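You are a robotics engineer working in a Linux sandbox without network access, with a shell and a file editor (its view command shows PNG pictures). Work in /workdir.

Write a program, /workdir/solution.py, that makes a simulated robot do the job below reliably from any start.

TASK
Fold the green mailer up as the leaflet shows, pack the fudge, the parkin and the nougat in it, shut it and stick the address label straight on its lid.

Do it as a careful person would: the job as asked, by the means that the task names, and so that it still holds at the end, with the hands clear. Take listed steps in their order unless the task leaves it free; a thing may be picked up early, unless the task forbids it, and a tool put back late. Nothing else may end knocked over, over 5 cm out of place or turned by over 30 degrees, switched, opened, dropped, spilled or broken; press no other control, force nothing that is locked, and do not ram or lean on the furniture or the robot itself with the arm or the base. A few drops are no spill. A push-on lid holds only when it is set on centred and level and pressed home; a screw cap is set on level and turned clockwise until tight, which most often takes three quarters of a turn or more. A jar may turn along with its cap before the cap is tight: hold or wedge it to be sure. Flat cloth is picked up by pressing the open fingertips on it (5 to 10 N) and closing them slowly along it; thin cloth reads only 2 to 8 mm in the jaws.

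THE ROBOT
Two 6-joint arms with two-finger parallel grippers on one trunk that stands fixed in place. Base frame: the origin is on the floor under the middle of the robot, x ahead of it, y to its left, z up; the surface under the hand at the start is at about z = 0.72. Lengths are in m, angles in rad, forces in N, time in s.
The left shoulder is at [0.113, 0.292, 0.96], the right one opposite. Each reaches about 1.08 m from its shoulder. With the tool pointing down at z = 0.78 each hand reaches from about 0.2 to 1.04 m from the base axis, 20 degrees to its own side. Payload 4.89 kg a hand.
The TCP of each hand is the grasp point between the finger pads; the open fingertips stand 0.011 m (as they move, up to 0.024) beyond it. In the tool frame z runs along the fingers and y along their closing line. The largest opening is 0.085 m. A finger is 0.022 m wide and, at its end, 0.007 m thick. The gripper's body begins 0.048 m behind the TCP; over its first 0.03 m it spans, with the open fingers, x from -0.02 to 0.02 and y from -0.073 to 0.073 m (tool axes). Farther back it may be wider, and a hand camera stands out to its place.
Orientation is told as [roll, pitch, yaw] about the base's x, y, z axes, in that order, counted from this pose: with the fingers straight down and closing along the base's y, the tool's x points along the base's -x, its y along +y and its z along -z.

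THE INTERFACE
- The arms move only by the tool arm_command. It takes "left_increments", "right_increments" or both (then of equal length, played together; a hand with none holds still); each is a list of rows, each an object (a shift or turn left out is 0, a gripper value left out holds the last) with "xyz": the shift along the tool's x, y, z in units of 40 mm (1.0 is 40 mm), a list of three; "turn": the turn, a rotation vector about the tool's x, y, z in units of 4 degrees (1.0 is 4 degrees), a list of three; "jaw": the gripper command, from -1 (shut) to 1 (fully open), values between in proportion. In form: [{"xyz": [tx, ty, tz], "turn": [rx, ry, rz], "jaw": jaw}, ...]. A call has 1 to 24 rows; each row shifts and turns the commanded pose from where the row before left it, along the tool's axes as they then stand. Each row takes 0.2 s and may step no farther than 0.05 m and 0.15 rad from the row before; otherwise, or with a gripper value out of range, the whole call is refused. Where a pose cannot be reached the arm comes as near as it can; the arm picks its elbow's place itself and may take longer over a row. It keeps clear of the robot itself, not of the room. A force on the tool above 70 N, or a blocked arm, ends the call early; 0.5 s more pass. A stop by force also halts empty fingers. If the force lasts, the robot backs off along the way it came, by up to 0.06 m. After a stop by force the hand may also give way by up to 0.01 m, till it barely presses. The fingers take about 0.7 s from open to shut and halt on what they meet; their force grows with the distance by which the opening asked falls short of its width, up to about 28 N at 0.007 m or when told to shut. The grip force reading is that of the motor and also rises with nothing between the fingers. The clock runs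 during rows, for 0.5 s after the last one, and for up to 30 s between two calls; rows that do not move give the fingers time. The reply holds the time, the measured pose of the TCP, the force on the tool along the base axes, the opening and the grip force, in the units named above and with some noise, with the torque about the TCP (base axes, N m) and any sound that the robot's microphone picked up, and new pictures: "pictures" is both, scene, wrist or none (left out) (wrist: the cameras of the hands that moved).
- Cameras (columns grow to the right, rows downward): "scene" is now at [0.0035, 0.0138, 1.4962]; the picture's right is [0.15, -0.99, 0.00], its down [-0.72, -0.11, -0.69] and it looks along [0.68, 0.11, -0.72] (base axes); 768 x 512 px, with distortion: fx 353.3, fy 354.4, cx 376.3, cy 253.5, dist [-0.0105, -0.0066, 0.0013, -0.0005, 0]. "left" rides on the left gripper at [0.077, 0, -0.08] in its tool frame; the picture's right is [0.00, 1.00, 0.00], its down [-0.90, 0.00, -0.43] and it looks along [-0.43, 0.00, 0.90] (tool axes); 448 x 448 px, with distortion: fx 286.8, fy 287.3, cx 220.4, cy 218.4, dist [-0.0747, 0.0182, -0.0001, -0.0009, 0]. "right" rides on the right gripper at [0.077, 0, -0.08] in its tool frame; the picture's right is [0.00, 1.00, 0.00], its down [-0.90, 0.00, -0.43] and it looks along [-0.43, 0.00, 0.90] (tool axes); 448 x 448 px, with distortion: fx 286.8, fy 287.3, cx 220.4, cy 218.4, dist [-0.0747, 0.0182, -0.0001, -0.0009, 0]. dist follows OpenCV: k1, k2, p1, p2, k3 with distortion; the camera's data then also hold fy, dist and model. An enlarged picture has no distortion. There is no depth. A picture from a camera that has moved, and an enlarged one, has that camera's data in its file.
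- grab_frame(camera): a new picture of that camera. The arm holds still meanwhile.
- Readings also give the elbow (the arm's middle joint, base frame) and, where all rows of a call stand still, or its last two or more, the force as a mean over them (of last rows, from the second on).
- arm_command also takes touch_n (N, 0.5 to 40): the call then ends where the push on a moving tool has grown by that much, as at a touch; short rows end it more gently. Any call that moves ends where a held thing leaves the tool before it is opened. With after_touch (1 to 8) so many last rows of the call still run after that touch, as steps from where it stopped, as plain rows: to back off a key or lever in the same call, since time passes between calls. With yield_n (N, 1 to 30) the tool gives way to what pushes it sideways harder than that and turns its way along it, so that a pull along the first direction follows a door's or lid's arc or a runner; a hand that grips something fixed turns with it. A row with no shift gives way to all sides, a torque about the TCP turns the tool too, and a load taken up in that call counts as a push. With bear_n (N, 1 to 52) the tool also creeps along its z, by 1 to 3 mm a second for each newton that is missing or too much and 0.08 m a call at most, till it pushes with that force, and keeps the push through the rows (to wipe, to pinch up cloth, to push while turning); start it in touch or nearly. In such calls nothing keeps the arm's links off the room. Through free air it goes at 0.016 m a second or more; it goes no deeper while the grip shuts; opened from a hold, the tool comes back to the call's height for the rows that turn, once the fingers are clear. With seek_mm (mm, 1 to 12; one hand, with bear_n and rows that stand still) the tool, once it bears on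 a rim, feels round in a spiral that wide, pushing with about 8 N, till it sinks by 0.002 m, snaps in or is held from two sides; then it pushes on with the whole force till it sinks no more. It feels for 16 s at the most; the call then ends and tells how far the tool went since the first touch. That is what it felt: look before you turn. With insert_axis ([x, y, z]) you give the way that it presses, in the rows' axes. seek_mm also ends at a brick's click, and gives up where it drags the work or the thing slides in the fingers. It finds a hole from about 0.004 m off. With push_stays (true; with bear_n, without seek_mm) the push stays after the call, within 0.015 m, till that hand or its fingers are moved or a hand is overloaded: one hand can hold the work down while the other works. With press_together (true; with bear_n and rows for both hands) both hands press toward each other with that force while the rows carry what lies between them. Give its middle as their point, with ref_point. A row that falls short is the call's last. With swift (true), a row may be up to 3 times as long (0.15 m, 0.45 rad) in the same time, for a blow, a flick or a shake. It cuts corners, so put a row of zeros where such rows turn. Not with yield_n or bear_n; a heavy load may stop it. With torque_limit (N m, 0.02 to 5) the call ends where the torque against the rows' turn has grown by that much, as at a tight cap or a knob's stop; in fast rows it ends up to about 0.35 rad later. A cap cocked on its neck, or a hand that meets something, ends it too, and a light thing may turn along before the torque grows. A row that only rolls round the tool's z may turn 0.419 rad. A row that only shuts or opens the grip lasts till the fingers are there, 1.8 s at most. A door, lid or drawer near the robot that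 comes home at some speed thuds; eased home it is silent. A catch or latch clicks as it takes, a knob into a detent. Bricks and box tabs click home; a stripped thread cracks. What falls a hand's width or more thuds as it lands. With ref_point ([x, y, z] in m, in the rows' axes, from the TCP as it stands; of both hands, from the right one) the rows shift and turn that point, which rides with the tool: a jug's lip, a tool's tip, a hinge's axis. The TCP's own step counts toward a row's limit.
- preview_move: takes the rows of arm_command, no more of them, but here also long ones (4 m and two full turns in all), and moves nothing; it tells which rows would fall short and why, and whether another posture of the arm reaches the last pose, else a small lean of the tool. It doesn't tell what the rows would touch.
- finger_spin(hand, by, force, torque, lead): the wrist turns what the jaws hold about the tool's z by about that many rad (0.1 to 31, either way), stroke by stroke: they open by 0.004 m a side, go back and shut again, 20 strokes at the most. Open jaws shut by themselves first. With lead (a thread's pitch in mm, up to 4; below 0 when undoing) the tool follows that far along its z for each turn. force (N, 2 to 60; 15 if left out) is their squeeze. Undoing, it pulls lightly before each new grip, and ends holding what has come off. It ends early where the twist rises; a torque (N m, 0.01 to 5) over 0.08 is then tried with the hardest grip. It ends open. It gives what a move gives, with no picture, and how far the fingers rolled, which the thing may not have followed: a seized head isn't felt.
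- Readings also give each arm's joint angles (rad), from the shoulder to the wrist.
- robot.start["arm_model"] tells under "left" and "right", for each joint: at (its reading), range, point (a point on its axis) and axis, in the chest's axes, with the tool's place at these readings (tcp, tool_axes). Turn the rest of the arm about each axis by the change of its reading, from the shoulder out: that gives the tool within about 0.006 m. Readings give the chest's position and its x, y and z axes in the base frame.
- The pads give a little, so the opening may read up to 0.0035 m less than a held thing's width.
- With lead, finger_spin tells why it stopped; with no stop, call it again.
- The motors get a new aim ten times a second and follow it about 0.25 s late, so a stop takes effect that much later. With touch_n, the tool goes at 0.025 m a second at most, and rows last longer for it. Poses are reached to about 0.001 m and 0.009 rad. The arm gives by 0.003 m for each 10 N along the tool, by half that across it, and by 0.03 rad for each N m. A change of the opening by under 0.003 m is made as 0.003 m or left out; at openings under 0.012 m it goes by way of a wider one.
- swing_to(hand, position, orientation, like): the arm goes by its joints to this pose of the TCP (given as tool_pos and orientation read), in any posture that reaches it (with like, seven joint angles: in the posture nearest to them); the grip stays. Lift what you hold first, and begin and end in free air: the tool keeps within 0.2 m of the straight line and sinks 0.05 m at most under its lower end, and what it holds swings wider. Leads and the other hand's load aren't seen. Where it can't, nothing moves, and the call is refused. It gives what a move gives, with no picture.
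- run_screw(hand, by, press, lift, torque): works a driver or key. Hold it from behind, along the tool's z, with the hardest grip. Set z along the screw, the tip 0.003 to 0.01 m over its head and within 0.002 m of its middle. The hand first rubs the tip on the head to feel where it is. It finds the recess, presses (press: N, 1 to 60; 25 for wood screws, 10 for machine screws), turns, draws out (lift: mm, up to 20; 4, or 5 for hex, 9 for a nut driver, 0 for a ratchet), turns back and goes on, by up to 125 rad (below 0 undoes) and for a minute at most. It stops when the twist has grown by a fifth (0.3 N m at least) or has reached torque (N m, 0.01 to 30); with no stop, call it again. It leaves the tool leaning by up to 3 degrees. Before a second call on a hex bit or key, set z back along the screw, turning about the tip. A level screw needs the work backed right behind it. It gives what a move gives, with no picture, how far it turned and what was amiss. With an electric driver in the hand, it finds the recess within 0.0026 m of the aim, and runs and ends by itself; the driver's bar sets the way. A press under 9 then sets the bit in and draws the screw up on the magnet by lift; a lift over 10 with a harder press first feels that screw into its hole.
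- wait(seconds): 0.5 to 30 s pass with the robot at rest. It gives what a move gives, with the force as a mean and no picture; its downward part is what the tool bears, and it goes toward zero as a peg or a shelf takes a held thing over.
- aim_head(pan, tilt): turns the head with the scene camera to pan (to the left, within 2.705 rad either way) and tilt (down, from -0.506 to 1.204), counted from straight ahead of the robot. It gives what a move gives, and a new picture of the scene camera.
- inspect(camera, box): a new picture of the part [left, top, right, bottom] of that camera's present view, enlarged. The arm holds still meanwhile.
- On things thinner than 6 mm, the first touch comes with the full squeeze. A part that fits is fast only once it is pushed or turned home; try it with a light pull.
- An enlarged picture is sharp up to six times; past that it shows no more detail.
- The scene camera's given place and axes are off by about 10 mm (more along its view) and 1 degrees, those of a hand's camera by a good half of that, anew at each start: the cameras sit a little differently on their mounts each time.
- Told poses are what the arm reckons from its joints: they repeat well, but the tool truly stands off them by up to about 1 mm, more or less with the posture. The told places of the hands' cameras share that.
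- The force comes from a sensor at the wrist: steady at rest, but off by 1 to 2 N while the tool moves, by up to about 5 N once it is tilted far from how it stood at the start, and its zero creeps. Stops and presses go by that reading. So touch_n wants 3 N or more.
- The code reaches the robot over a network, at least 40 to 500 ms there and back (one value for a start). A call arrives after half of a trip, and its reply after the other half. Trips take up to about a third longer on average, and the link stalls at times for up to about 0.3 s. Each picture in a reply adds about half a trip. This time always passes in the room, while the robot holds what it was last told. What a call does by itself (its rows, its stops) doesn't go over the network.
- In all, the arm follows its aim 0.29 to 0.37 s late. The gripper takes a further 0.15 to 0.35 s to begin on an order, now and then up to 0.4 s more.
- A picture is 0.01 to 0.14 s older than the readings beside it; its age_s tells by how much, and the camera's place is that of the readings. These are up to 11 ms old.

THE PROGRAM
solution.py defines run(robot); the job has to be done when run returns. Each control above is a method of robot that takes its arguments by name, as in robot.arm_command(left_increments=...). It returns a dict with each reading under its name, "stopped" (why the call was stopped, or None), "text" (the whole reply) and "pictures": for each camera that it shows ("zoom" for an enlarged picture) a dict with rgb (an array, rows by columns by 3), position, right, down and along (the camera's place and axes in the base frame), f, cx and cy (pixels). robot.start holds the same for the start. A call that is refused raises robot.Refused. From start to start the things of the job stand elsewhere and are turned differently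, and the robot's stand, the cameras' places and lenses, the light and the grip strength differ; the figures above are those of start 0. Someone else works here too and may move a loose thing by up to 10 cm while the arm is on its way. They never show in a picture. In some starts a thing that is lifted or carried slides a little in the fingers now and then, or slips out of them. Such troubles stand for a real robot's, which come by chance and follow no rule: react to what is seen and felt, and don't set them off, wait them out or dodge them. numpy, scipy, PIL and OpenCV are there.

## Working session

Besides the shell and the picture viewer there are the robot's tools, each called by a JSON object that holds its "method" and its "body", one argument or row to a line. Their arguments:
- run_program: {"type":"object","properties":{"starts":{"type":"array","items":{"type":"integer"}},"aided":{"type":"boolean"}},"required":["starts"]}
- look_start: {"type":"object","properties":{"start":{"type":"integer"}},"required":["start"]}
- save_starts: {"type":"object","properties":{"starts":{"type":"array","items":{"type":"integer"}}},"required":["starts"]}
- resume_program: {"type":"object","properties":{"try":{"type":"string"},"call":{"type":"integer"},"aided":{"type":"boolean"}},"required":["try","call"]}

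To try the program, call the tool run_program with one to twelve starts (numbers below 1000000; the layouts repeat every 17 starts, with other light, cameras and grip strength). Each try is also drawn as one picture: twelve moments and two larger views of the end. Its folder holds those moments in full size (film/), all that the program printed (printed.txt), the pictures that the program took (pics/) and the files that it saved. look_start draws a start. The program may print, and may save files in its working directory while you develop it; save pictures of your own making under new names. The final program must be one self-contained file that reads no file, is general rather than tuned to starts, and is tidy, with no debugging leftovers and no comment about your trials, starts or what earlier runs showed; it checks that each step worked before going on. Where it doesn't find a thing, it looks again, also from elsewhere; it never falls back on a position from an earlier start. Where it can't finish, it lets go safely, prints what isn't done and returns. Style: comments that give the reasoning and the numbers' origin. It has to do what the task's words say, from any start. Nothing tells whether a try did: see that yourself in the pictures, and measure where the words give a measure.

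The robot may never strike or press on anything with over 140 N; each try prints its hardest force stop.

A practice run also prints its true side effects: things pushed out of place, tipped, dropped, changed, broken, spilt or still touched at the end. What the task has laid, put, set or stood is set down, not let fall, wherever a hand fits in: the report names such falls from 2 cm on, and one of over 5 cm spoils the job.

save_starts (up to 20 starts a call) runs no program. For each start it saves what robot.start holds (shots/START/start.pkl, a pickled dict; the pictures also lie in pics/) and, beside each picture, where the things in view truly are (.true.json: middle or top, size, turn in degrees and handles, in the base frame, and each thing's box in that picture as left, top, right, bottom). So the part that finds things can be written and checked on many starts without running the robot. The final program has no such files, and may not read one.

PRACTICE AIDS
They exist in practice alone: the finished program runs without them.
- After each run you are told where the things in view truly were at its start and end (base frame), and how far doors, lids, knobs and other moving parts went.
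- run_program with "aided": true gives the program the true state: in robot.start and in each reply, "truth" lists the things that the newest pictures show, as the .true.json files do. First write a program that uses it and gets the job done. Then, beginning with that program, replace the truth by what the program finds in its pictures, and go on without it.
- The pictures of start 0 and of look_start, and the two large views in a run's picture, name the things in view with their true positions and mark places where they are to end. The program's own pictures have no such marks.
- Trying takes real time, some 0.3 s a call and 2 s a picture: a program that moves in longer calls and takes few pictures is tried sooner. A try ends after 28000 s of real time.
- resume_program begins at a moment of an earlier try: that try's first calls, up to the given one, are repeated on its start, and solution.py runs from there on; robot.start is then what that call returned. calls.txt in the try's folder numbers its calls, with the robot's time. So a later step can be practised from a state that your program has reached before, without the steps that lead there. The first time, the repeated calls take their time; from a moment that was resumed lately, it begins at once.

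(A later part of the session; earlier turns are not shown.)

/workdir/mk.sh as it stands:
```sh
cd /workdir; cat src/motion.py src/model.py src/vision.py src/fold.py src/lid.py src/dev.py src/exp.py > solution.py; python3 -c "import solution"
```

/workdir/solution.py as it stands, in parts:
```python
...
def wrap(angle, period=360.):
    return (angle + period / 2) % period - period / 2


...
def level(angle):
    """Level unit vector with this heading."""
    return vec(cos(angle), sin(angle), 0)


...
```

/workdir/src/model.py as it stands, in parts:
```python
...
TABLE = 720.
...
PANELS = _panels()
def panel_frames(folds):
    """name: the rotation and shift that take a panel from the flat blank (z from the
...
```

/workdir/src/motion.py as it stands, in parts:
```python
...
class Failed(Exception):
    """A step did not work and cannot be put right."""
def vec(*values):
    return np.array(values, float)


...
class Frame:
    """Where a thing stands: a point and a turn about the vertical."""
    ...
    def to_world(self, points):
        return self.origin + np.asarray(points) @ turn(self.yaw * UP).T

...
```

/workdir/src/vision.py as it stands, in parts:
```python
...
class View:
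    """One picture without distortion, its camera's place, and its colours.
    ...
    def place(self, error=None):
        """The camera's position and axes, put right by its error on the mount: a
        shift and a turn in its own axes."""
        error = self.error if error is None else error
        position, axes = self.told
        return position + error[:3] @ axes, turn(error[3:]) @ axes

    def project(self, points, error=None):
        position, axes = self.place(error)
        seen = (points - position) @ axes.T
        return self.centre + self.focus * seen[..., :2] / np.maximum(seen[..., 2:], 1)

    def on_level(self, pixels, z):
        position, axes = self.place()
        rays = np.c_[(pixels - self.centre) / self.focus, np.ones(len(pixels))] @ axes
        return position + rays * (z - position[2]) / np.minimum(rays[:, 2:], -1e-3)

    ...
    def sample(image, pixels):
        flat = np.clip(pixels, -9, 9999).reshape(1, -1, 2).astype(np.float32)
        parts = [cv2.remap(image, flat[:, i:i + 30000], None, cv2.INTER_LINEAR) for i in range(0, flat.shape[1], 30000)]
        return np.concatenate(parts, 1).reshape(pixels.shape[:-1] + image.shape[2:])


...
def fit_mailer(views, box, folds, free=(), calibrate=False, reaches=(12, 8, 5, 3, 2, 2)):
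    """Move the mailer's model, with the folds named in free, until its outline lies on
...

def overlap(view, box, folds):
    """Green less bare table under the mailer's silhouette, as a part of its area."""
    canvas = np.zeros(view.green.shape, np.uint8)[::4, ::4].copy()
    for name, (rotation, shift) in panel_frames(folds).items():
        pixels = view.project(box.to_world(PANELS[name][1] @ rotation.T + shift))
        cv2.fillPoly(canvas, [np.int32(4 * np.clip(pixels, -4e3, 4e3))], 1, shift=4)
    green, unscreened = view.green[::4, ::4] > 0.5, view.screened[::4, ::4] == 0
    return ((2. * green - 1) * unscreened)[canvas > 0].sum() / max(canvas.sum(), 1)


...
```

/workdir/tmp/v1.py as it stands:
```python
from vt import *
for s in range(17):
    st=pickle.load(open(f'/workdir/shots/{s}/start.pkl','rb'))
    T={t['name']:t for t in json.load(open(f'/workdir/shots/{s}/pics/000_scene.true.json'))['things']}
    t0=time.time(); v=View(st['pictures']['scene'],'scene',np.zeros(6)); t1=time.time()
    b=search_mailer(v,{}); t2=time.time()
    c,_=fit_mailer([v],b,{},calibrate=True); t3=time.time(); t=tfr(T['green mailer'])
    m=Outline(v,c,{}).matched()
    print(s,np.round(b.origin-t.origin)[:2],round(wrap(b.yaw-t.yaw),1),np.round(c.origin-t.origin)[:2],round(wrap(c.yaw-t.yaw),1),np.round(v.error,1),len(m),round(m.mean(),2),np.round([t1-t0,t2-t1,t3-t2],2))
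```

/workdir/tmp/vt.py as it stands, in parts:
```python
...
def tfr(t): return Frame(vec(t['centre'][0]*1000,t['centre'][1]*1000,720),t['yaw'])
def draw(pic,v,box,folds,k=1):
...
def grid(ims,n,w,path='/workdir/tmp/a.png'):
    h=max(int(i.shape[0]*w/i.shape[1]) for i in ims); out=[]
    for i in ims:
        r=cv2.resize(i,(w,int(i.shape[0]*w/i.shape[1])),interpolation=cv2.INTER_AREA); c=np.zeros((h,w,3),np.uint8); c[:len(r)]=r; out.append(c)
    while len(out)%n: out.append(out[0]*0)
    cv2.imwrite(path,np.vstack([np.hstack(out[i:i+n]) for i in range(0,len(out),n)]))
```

```bash
cd /workdir; python3 - <<'E'
s=open('src/vision.py').read()
s=s[:s.index('def overlap')]+'''def silhouette(view, box, folds):
    """The pixels that the mailer covers, at a quarter of the picture's size."""
    canvas = np.zeros(view.green[::4, ::4].shape, np.uint8)
    for name, (rotation, shift) in panel_frames(folds).items():
        pixels = view.project(box.to_world(PANELS[name][1] @ rotation.T + shift))
        cv2.fillPoly(canvas, [np.int32(4 * np.clip(pixels, -4e3, 4e3))], 1, shift=4)
    return canvas > 0


def largest(mask):
    count, labels, stats, _ = cv2.connectedComponentsWithStats(mask.astype(np.uint8))
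    return labels == (1 + np.argmax(stats[1:, cv2.CC_STAT_AREA]) if count > 1 else -1)


def pixels_of(mask):
    return np.argwhere(mask)[:, ::-1].astype(float)


def search_mailer(view, folds, yaws):
    """Where the mailer roughly stands: on the largest patch of green (the leaflet's
    drawings are smaller), at the one of these yaws at which it covers it best."""
    patch = largest(ndimage.binary_closing(view.green > 0.5, iterations=2))[::4, ::4]
    if patch.sum() < 20:
        raise Failed('the mailer is not to be seen')
    gain = np.where(patch, 1, view.screened[::4, ::4] - 1)

    def middle(mask):
        return view.on_level(4 * pixels_of(mask), TABLE).mean(0) if mask.any() else spot

    def centred(yaw):
        box = Frame(spot, yaw)
        for _ in range(3):
            box = Frame(box.origin + 0.85 * (spot - middle(silhouette(view, box, folds))), yaw)
        return vec(*box.origin[:2], yaw)

    def frame(values):
        return Frame(vec(*values[:2], TABLE), values[2])

    def cost(values):
        return -gain[silhouette(view, frame(values), folds)].sum()
    spot = middle(patch)
    simplex = np.vstack([np.zeros(3), np.diag((25, 25, 6))])
    fits = [optimize.minimize(cost, first, method='Nelder-Mead', options={'initial_simplex': first + simplex, 'xatol': 0.7, 'fatol': 99})
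            for first in sorted(map(centred, yaws), key=cost)[:3]]
    return frame(min(fits, key=lambda fit: fit.fun).x)
'''
open('src/vision.py','w').write(s)
E
sh mk.sh; cd tmp; sed -i 's/search_mailer(v,{})/search_mailer(v,{},range(-180,180,10))/' v1.py; python3 v1.py
cat > v2.py <<'E'
from vt import *
ims=[]
s=pickle.load(open('../runs/017_start0/snaps/003_flat.pkl','rb')); t=tfr(s['truth']['mailer'])
for p in s['pics']:
    v=View(p,'scene',np.zeros(6)); b=search_mailer(v,{},range(-180,180,10))
    c,_=fit_mailer([v],b,{},calibrate=True); print(c,t,v.error)
    ims.append(draw(p,v,c,{},2))
cv2.imwrite('a.png',ims[1])
E
python3 v2.py
```

```text
0 [-0.  7.] 0.5 [3. 7.] 1.2 [ 0.  -2.2 -3.3 -0.3  0.1 -0.2] 310 0.99 [0.03 0.21 0.03]
1 [-1. -5.] -0.9 [15. -6.] 0.1 [ -0.3 -14.7 -22.2  -0.7  -0.5   0.6] 312 0.98 [0.02 0.24 0.03]
2 [-1. -1.] 1.0 [-11.   5.] 0.6 [ 1.4  4.7  9.   0.3  0.4 -0.6] 311 0.98 [0.02 0.23 0.03]
3 [-6. 18.] -0.6 [-0.  6.] 1.0 [-3.1 -6.4 -8.9 -0.4 -1.1  1.4] 311 0.98 [0.01 0.24 0.03]
4 [  2. -10.] -0.7 [-1. -5.] -0.1 [ 1.   4.8  6.4 -0.3  0.1 -0.4] 294 0.98 [0.01 0.23 0.04]
5 [ 16. -21.] -0.4 [  8. -14.] -0.6 [ 1.5  2.7  6.5  0.1  0.2 -0.4] 276 0.98 [0.02 0.23 0.03]
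6 [-14. -13.] 0.1 [-8. -3.] -0.4 [ 2.3 -1.  -3.9 -0.7  0.6 -0.9] 312 0.98 [0.01 0.23 0.03]
7 [-10.  -5.] -0.5 [-7. -6.] -1.0 [-0.4 -1.8 -3.2 -0.4  0.   0.1] 312 0.98 [0.02 0.23 0.03]
8 [-12.  -2.] 0.9 [-14.   0.] 1.0 [ 0.4  9.3 11.8 -0.5  0.  -0.1] 312 0.98 [0.01 0.22 0.03]
9 [-34.   3.] -0.3 [-23.   1.] 0.1 [-0.9  4.5  0.9 -0.8 -0.3  0.4] 312 0.98 [0.01 0.21 0.03]
10 [12. 34.] 0.9 [ 5. 25.] 1.7 [-2.3  5.6  7.8 -0.1 -0.6  1. ] 311 0.99 [0.01 0.23 0.03]
11 [ 8. -3.] 0.5 [7. 2.] 1.0 [ 1.1  3.7  5.  -0.4  0.3 -0.3] 310 0.99 [0.01 0.22 0.03]
12 [7. 3.] 0.7 [ 5. -5.] 0.9 [-1.9  0.2  1.   0.  -0.4  0.6] 312 0.98 [0.01 0.23 0.03]
13 [20.  1.] 0.7 [19.  7.] -0.2 [ 1.4 -2.5 -2.7 -0.1  0.3 -0.5] 308 0.99 [0.01 0.2  0.03]
14 [-5. 21.] 1.6 [-4. 20.] 1.1 [-0.1  5.3  5.9 -0.4  0.   0. ] 303 0.99 [0.01 0.18 0.03]
15 [-1. -3.] 0.6 [-1. -2.] -0.2 [ 0.4 -1.6 -1.9 -0.2  0.2 -0.2] 299 0.99 [0.01 0.19 0.03]
16 [-3.  3.] -0.8 [-8.  1.] -0.2 [-0.2  0.3  2.3  0.1 -0.1  0.1] 310 0.99 [0.01 0.21 0.03]
Frame(origin=array([652.41781748, 102.02192833, 720.        ]), yaw=np.float64(-126.83186306550829)) Frame(origin=array([650.,  95., 720.]), yaw=-128.0) [ 0.0160205  -2.54649987 -4.86597991 -0.32028119  0.10300702 -0.17067215]
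Frame(origin=array([648.6778629 , 100.96691461, 720.        ]), yaw=np.float64(-126.90446948036954)) Frame(origin=array([650.,  95., 720.]), yaw=-128.0) [ 0.44538496 -0.67976709 -2.83551705 -0.29609276  0.12302107 -0.1764421 ]
```

View /workdir/tmp/a.png

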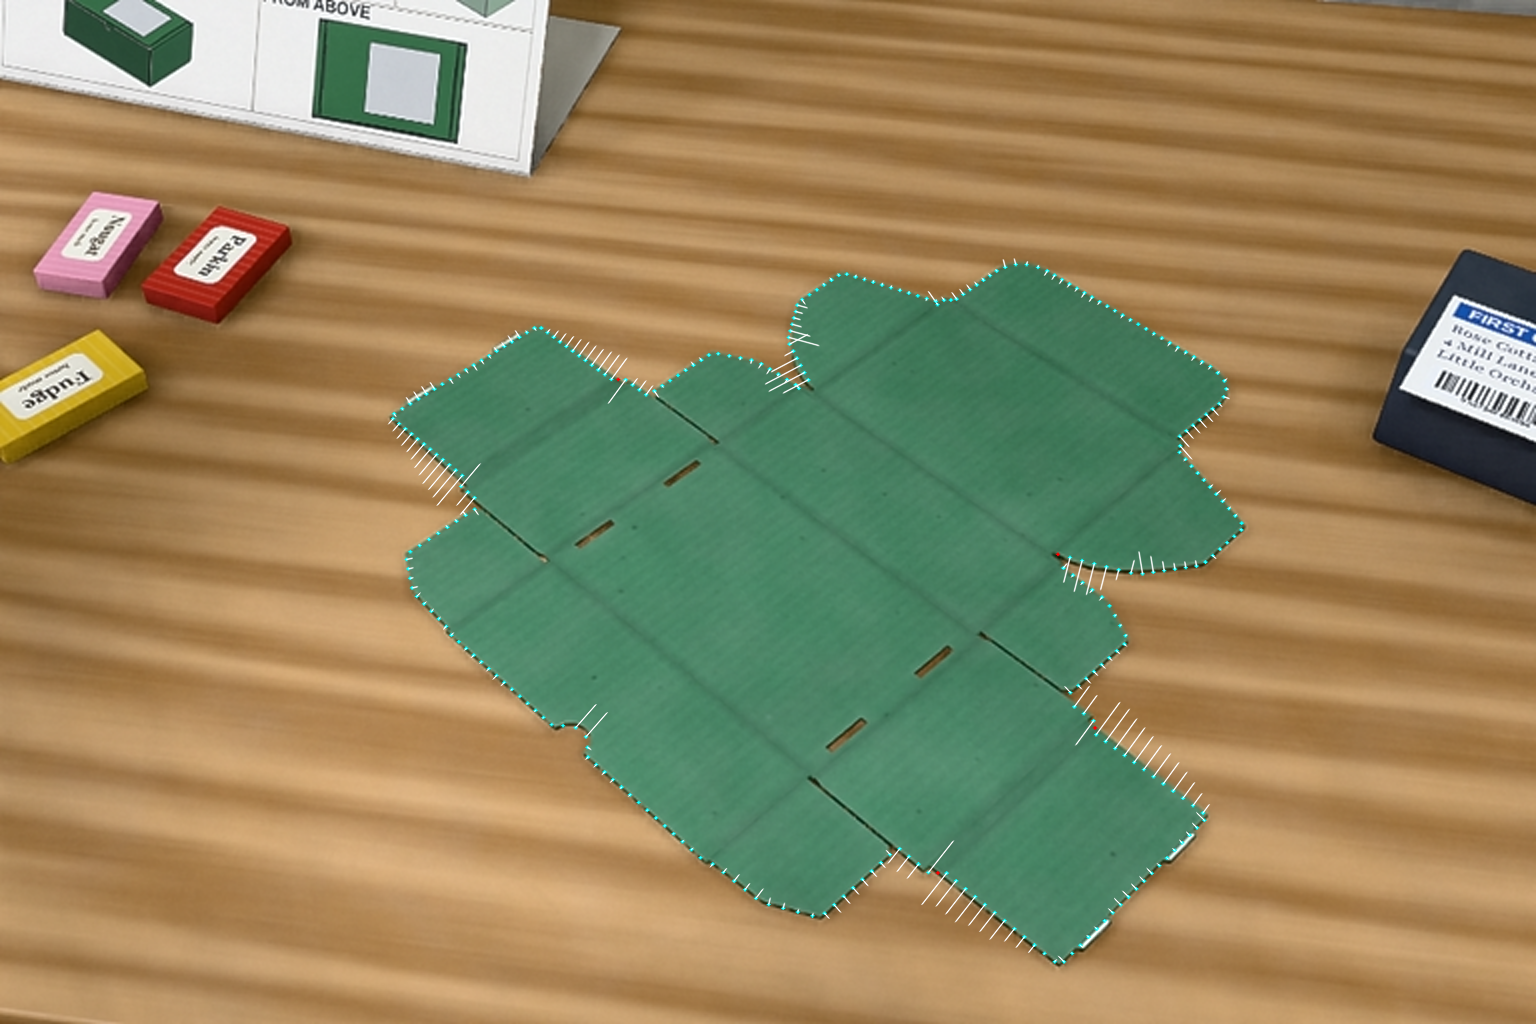

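```bash
cd /workdir/tmp
python3 - <<'E'
from vt import *
fs=['032_start0/snaps/003_fudge','032_start0/snaps/008_fudge_held','032_start0/snaps/014_parkin','032_start0/snaps/027_nougat','035_start0/snaps/004_high','035_start0/snaps/006_front','035_start0/snaps/008_in','045_start0/snaps/004_gripped']
grid([pickle.load(open(f'../runs/{f}.pkl','rb'))['pics'][0]['rgb'][:,:,::-1] for f in fs],4,380)
E
```

```text
(no output)
```

View /workdir/tmp/a.png

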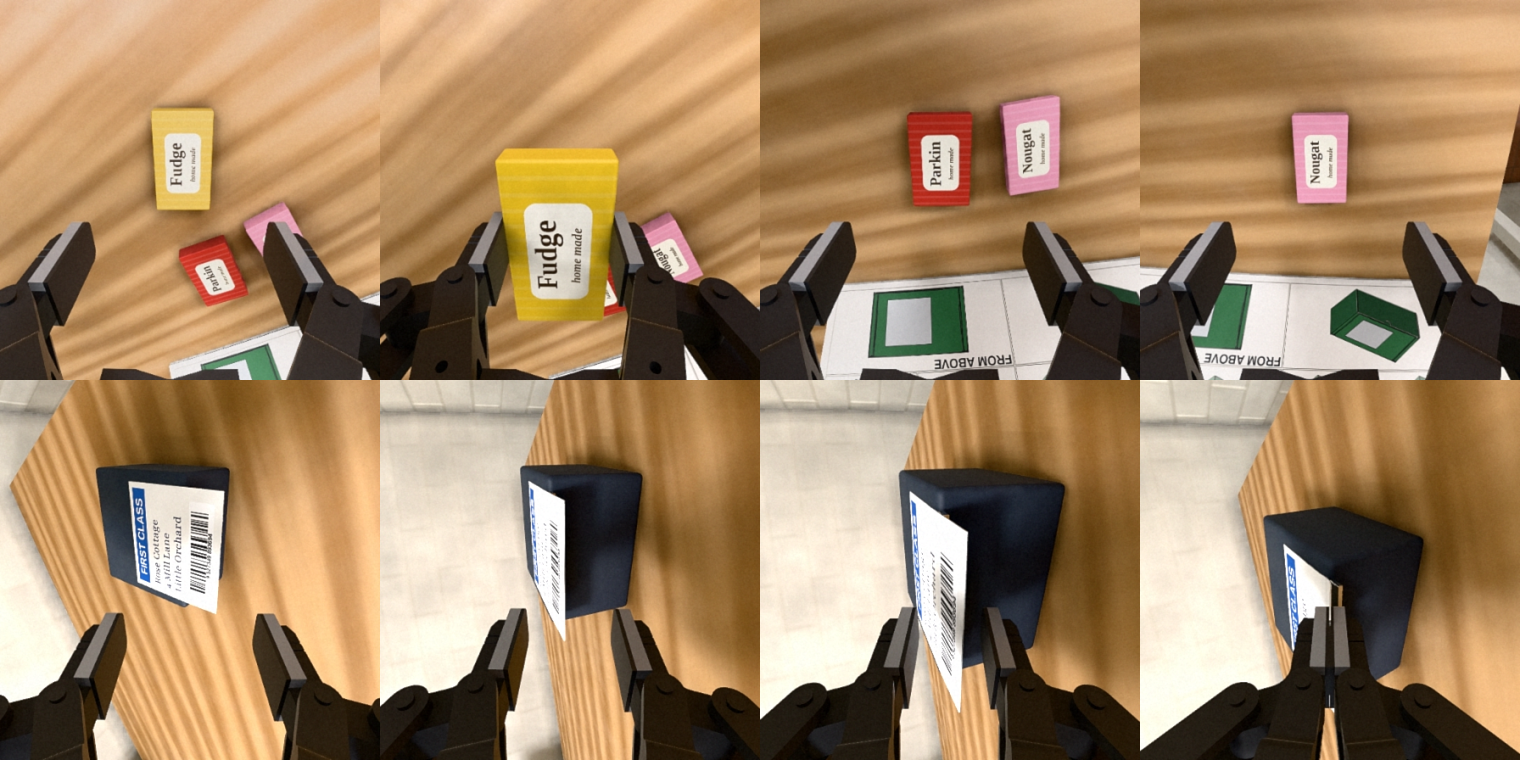

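```bash
cd /workdir; cat > src/things.py <<'E'


# ---------------------------------------------------------------------------
# The sweets, the label and the free table
# ---------------------------------------------------------------------------

SWEETS = {'fudge': (95., 52.), 'parkin': (88., 55.), 'nougat': (85., 48.)}     # length and width
SWEET_HEIGHT = 16.
LABEL = (100., 92.)         # x along its print; y from the barcode, which overhangs the feeder, to the blue band
FEEDER_TOP = TABLE + 75


def block(length, width, *heights):
    return np.array([(x * length / 2, y * width / 2, z) for z in heights for x, y in ((1, 1), (-1, 1), (-1, -1), (1, -1))])


def fit_blocks(view, mask, corners, z):
    """Fit a block that stands at height z to each patch of the mask that has about its
    size.  Its picture is convex, so it is compared by how far it extends in each of 24
    directions.  Yields the mean misfit in mm and the frame."""
    ways = np.array([level(angle)[:2] for angle in range(0, 360, 15)]).T
    count, labels, stats, centres = cv2.connectedComponentsWithStats(mask.astype(np.uint8))
    for number in 1 + np.nonzero(stats[1:, cv2.CC_STAT_AREA] > 40)[0]:
        middle = view.on_level(centres[number][None], z + corners[:, 2].mean())[0]
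        scale = view.focus / np.linalg.norm(middle - view.place()[0])
        if not 0.6 < np.hypot(*stats[number, 2:4]) / scale / np.ptp(corners[:, 0]) < 2:
            continue
        extent = (pixels_of(labels == number) @ ways).max(0) + 0.3

        def misfit(values):
            return ((view.project(Frame(vec(*values[:2], z), values[2]).to_world(corners)) @ ways).max(0) - extent) / scale
        best = min((optimize.least_squares(misfit, (*middle[:2], yaw), loss='soft_l1', max_nfev=20) for yaw in (0, 45, 90, 135)),
                   key=lambda fit: fit.cost)
        yield abs(best.fun).mean(), Frame(vec(*best.x[:2], z), best.x[2])


def without_specks(mask):
    return cv2.morphologyEx(mask.astype(np.uint8), cv2.MORPH_OPEN, np.ones((3, 3), np.uint8)) > 0


def wrapper_mask(view, name):
    """Thresholds about half way from the wood to each wrapper's colour.  The wood's dark
    grain is as yellow as the fudge's rim, but redder and darker."""
    return without_specks({'fudge': (view.blue < -0.22) & (view.red + 0.06 * view.light < -0.03 - 0.08 * np.minimum(view.blue + 0.5, 0)),
                           'parkin': view.red > 0.42,
                           'nougat': (view.blue > 0.3) & (view.red + 0.5 * view.blue > 0.17) & (view.red < 0.35)}[name])


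def find_sweet(view, name, z=TABLE):
    fits = list(fit_blocks(view, wrapper_mask(view, name), block(*SWEETS[name], 0, SWEET_HEIGHT), z))
    misfit, frame = min(fits, key=lambda fit: fit[0], default=(99, None))
    return frame if misfit < 2.5 else None


def find_label(view, z=FEEDER_TOP):
    """The label is the white patch of its size with a blue band 35 mm from its middle."""
    white = (view.light > -0.15) & (view.blue > 0.22) & (view.red < -0.08) & (view.red > -0.55)
    band = np.array([(x, 36, 0) for x in range(-42, 43, 3)])
    for misfit, frame in sorted(fit_blocks(view, white, block(*LABEL, 0), z), key=lambda fit: fit[0]):
        for yaw in (frame.yaw, frame.yaw + 180):
            pixels = view.project(Frame(frame.origin, yaw).to_world(band))
            blue = (view.sample(view.red, pixels) < -0.5) & (view.sample(view.blue, pixels) > 0.5)
            if misfit < 2.5 and blue.mean() > 0.4:
                return Frame(frame.origin, wrap(yaw))
    return None
E
sed -i 's#src/vision.py#src/vision.py src/things.py#' mk.sh; sh mk.sh; cd tmp; cat > v3.py <<'E'
from vt import *
import solution
ims=[]
for s in range(17):
    st=pickle.load(open(f'/workdir/shots/{s}/start.pkl','rb'))
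    T={t['name']:t for t in json.load(open(f'/workdir/shots/{s}/pics/000_scene.true.json'))['things']}
    o=f'{s:2d}'
    for cam in ('scene','left','right'):
        v=View(st['pictures'][cam],cam,np.zeros(6)); o+=' |'
        for n in list(SWEETS)+['address label']:
            if (cam,n=='address label') in (('left',True),('right',False)): continue
            t0=time.time(); f=find_sweet(v,n) if n in SWEETS else find_label(v)
            if f is None or n not in T: o+=f' {n[0]}:--'; continue
            t=tfr(T[n]); d=f.origin-t.origin; o+=f' {n[0]}:{d[0]:.0f},{d[1]:.0f},{wrap(f.yaw-t.yaw,180 if n in SWEETS else 360):.0f}'
        if cam=='left':
            im=st['pictures'][cam]['rgb'][:,:,::-1]//2
            for n,c in zip(SWEETS,((0,255,255),(0,0,255),(255,0,255))): im[wrapper_mask(v,n)]=c
            ims.append(im)
    print(o)
for f,n in (('032_start0/snaps/003_fudge','fudge'),('032_start0/snaps/014_parkin','parkin'),('032_start0/snaps/027_nougat','nougat'),('035_start0/snaps/004_high',''),('035_start0/snaps/006_front','')):
    s=pickle.load(open(f'../runs/{f}.pkl','rb')); v=View(s['pics'][0],'left',np.zeros(6))
    print(f,find_sweet(v,n) if n else find_label(v),tfr(s['truth'][n or 'address label']))
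    if n:
        im=s['pics'][0]['rgb'][:,:,::-1]//2
        for n,c in zip(SWEETS,((0,255,255),(0,0,255),(255,0,255))): im[wrapper_mask(v,n)]=c
        ims.append(im)
grid(ims,5,300)
E
python3 v3.py
```

```text
 0 | f:-- p:-- n:-16,6,5 a:-- | f:-5,-4,1 p:-4,-4,0 n:-4,-2,1 | a:--
 1 | f:-29,-9,-1 p:-- n:-- a:-- | f:-- p:-- n:3,-2,0 | a:--
 2 | f:-2,8,-6 p:-- n:-- a:-- | f:-- p:-8,0,-2 n:-7,4,3 | a:--
 3 | f:-10,22,1 p:-- n:-10,25,-1 a:-- | f:7,1,-0 p:-- n:6,3,-0 | a:--
 4 | f:-- p:2,-3,2 n:3,-2,-4 a:-- | f:-3,-0,-0 p:-1,-3,-1 n:-1,-3,-0 | a:--
 5 | f:12,-11,-2 p:13,-11,2 n:13,-11,0 a:20,-22,1 | f:3,4,1 p:-0,0,1 n:1,2,-0 | a:--
 6 | f:-23,-18,0 p:-- n:-27,-22,3 a:-17,-12,-1 | f:7,-8,0 p:9,-5,-2 n:10,-10,-1 | a:-1,-3,0
 7 | f:-10,-10,-2 p:-- n:-14,-11,-1 a:-- | f:-4,-6,2 p:-7,-5,-3 n:-- | a:--
 8 | f:-19,6,3 p:-17,5,0 n:-21,8,1 a:-7,-4,0 | f:-- p:4,-3,-0 n:0,-2,2 | a:-3,-3,-1
 9 | f:-33,5,0 p:-- n:-- a:-- | f:-- p:-- n:2,0,2 | a:--
10 | f:14,40,2 p:12,45,-2 n:-- a:-- | f:-- p:-- n:-- | a:--
11 | f:-1,1,-2 p:-- n:-2,3,-3 a:13,-1,2 | f:-4,-7,-1 p:-1,-9,-0 n:-3,-7,-1 | a:--
12 | f:6,2,-2 p:7,4,2 n:-- a:4,1,-1 | f:-0,-4,-0 p:-2,-4,0 n:-- | a:--
13 | f:18,0,-1 p:-- n:15,-1,1 a:-- | f:-1,2,-2 p:-1,1,-0 n:-1,1,0 | a:--
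14 | f:-5,24,-1 p:-- n:-9,28,1 a:-0,14,0 | f:-3,-9,0 p:-- n:-3,-6,-0 | a:--
15 | f:-6,-6,-1 p:-- n:-7,-7,2 a:-5,-3,-1 | f:5,1,-0 p:6,3,-0 n:9,0,-0 | a:--
16 | f:-6,4,6 p:-4,6,-0 n:-2,9,2 a:-- | f:-- p:-- n:-7,2,1 | a:--
032_start0/snaps/003_fudge None Frame(origin=array([744., 534., 720.]), yaw=142.0)
032_start0/snaps/014_parkin Frame(origin=array([870.0529813 , 472.95499194, 720.        ]), yaw=np.float64(-14.794862157563918)) Frame(origin=array([876., 477., 720.]), yaw=165.0)
032_start0/snaps/027_nougat Frame(origin=array([879.2593326 , 554.85451672, 720.        ]), yaw=np.float64(175.07500555389254)) Frame(origin=array([885., 560., 720.]), yaw=175.0)
035_start0/snaps/004_high Frame(origin=array([ 802.28286498, -307.11524155,  795.        ]), yaw=np.float64(-115.14527690753442)) Frame(origin=array([ 806., -307.,  720.]), yaw=-115.0)
035_start0/snaps/006_front None Frame(origin=array([ 806., -307.,  720.]), yaw=-115.0)
```

View /workdir/tmp/a.png

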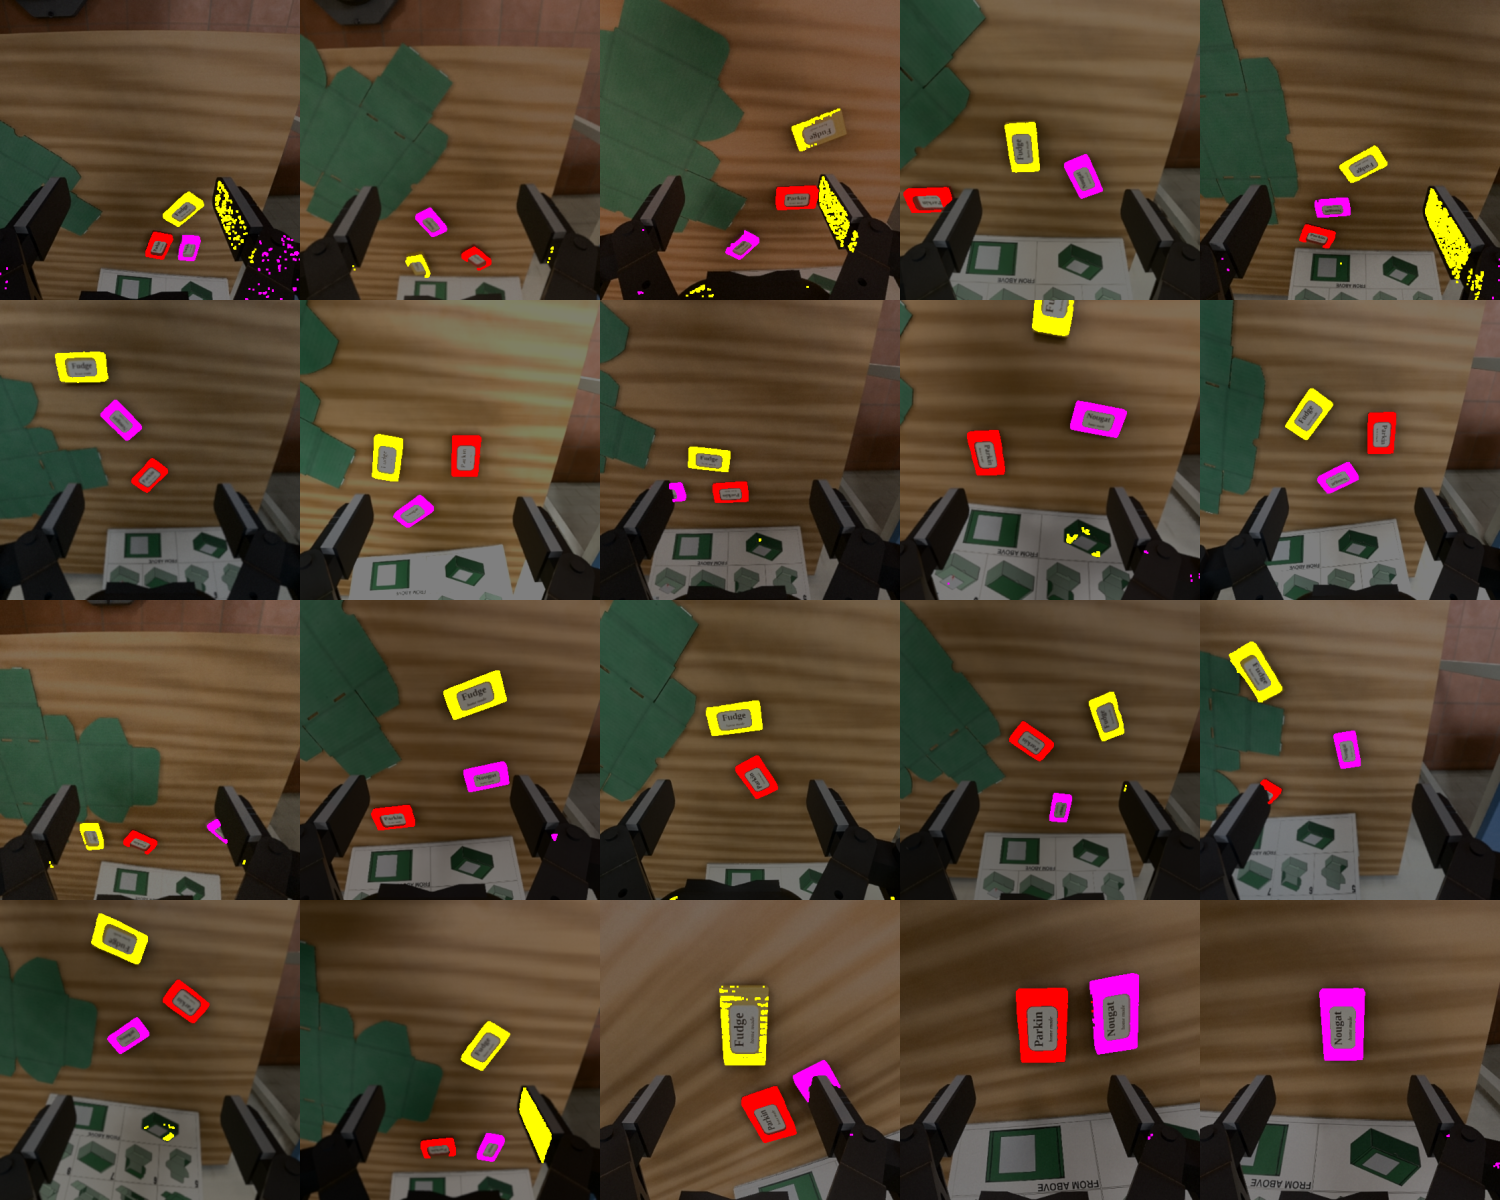

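```bash
cd /workdir; python3 - <<'E'
s=open('src/things.py').read()
a=s.index('def without_specks'); b=s.index('def find_sweet')
s=s[:a]+'''def without_specks(mask):
    square = np.ones((3, 3), np.uint8)
    return cv2.morphologyEx(cv2.morphologyEx(mask.astype(np.uint8), cv2.MORPH_CLOSE, square), cv2.MORPH_OPEN, square) > 0


def wrapper_mask(view, name):
    """Thresholds about half way from the wood to each wrapper's colour.  Glare moves
    colours toward white, so the fudge is told from the wood by its hue about white."""
    red, blue = view.red, view.blue
    mask = {'fudge': (blue < 0.03) & (red > -0.33) & (red + 0.25 < 0.27 * (0.45 - blue)) & (view.light > -0.9),
            'parkin': red > 0.42,
            'nougat': (blue > 0.3) & (red + 0.5 * blue > 0.17) & (red < 0.35) & (view.light > -0.9)}[name]
    return without_specks(mask)


'''+s[b:]
open('src/things.py','w').write(s)
E
sh mk.sh; cd tmp; python3 v3.py
```

```text
 0 | f:-14,2,6 p:-- n:-17,6,3 a:-- | f:-6,-4,1 p:-4,-4,0 n:-4,-2,1 | a:--
 1 | f:-31,-10,-0 p:-- n:-- a:-- | f:5,-2,-0 p:-- n:3,-2,0 | a:--
 2 | f:-4,7,-3 p:-- n:-- a:-- | f:-- p:-8,0,-2 n:-7,4,3 | a:--
 3 | f:-13,22,-1 p:-- n:-10,25,-1 a:-- | f:5,1,-0 p:-- n:6,3,-0 | a:--
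 4 | f:1,-2,5 p:2,-3,2 n:2,-2,-5 a:-- | f:-4,-1,-0 p:-1,-3,-1 n:-1,-3,-1 | a:--
 5 | f:13,-11,-1 p:13,-11,2 n:13,-11,0 a:20,-22,1 | f:4,5,1 p:-0,0,1 n:1,2,-0 | a:--
 6 | f:-24,-19,-1 p:-- n:-27,-22,3 a:-17,-12,-1 | f:6,-7,-1 p:9,-5,-2 n:10,-10,-1 | a:-1,-3,0
 7 | f:-9,-9,-2 p:-- n:-14,-11,-1 a:-- | f:-6,-5,1 p:-7,-5,-3 n:-- | a:--
 8 | f:-21,4,1 p:-17,5,0 n:-21,8,1 a:-7,-4,0 | f:-- p:4,-3,-0 n:0,-2,2 | a:-3,-3,-1
 9 | f:-34,3,2 p:-- n:-- a:-- | f:6,2,-0 p:-- n:2,0,2 | a:--
10 | f:12,41,2 p:12,45,-2 n:-- a:-- | f:-10,4,-2 p:-- n:-- | a:--
11 | f:-2,1,-3 p:-- n:-3,3,-2 a:13,-1,2 | f:-4,-7,-1 p:-1,-9,-0 n:-3,-7,-1 | a:--
12 | f:5,3,-1 p:7,4,2 n:-- a:4,1,-1 | f:-1,-4,0 p:-2,-4,0 n:-- | a:--
13 | f:16,-2,-2 p:-- n:15,-1,1 a:-- | f:-2,1,-0 p:-1,1,-0 n:-1,1,0 | a:--
14 | f:-7,21,0 p:-- n:-9,28,1 a:-0,14,0 | f:-3,-9,1 p:-- n:-3,-6,-0 | a:--
15 | f:-7,-8,-0 p:-- n:-7,-7,2 a:-5,-3,-1 | f:5,1,0 p:6,3,-0 n:9,0,-0 | a:--
16 | f:-5,3,4 p:-4,6,-0 n:-3,8,1 a:-- | f:-0,2,1 p:-- n:-7,2,1 | a:--
032_start0/snaps/003_fudge Frame(origin=array([738.08867535, 532.64579859, 720.        ]), yaw=np.float64(142.07900800668742)) Frame(origin=array([744., 534., 720.]), yaw=142.0)
032_start0/snaps/014_parkin Frame(origin=array([870.05298327, 472.95499143, 720.        ]), yaw=np.float64(-14.794864806427482)) Frame(origin=array([876., 477., 720.]), yaw=165.0)
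032_start0/snaps/027_nougat Frame(origin=array([879.24504366, 554.86079837, 720.        ]), yaw=np.float64(175.0853701337076)) Frame(origin=array([885., 560., 720.]), yaw=175.0)
035_start0/snaps/004_high Frame(origin=array([ 802.28286498, -307.11524155,  795.        ]), yaw=np.float64(-115.14527690753442)) Frame(origin=array([ 806., -307.,  720.]), yaw=-115.0)
035_start0/snaps/006_front None Frame(origin=array([ 806., -307.,  720.]), yaw=-115.0)
```

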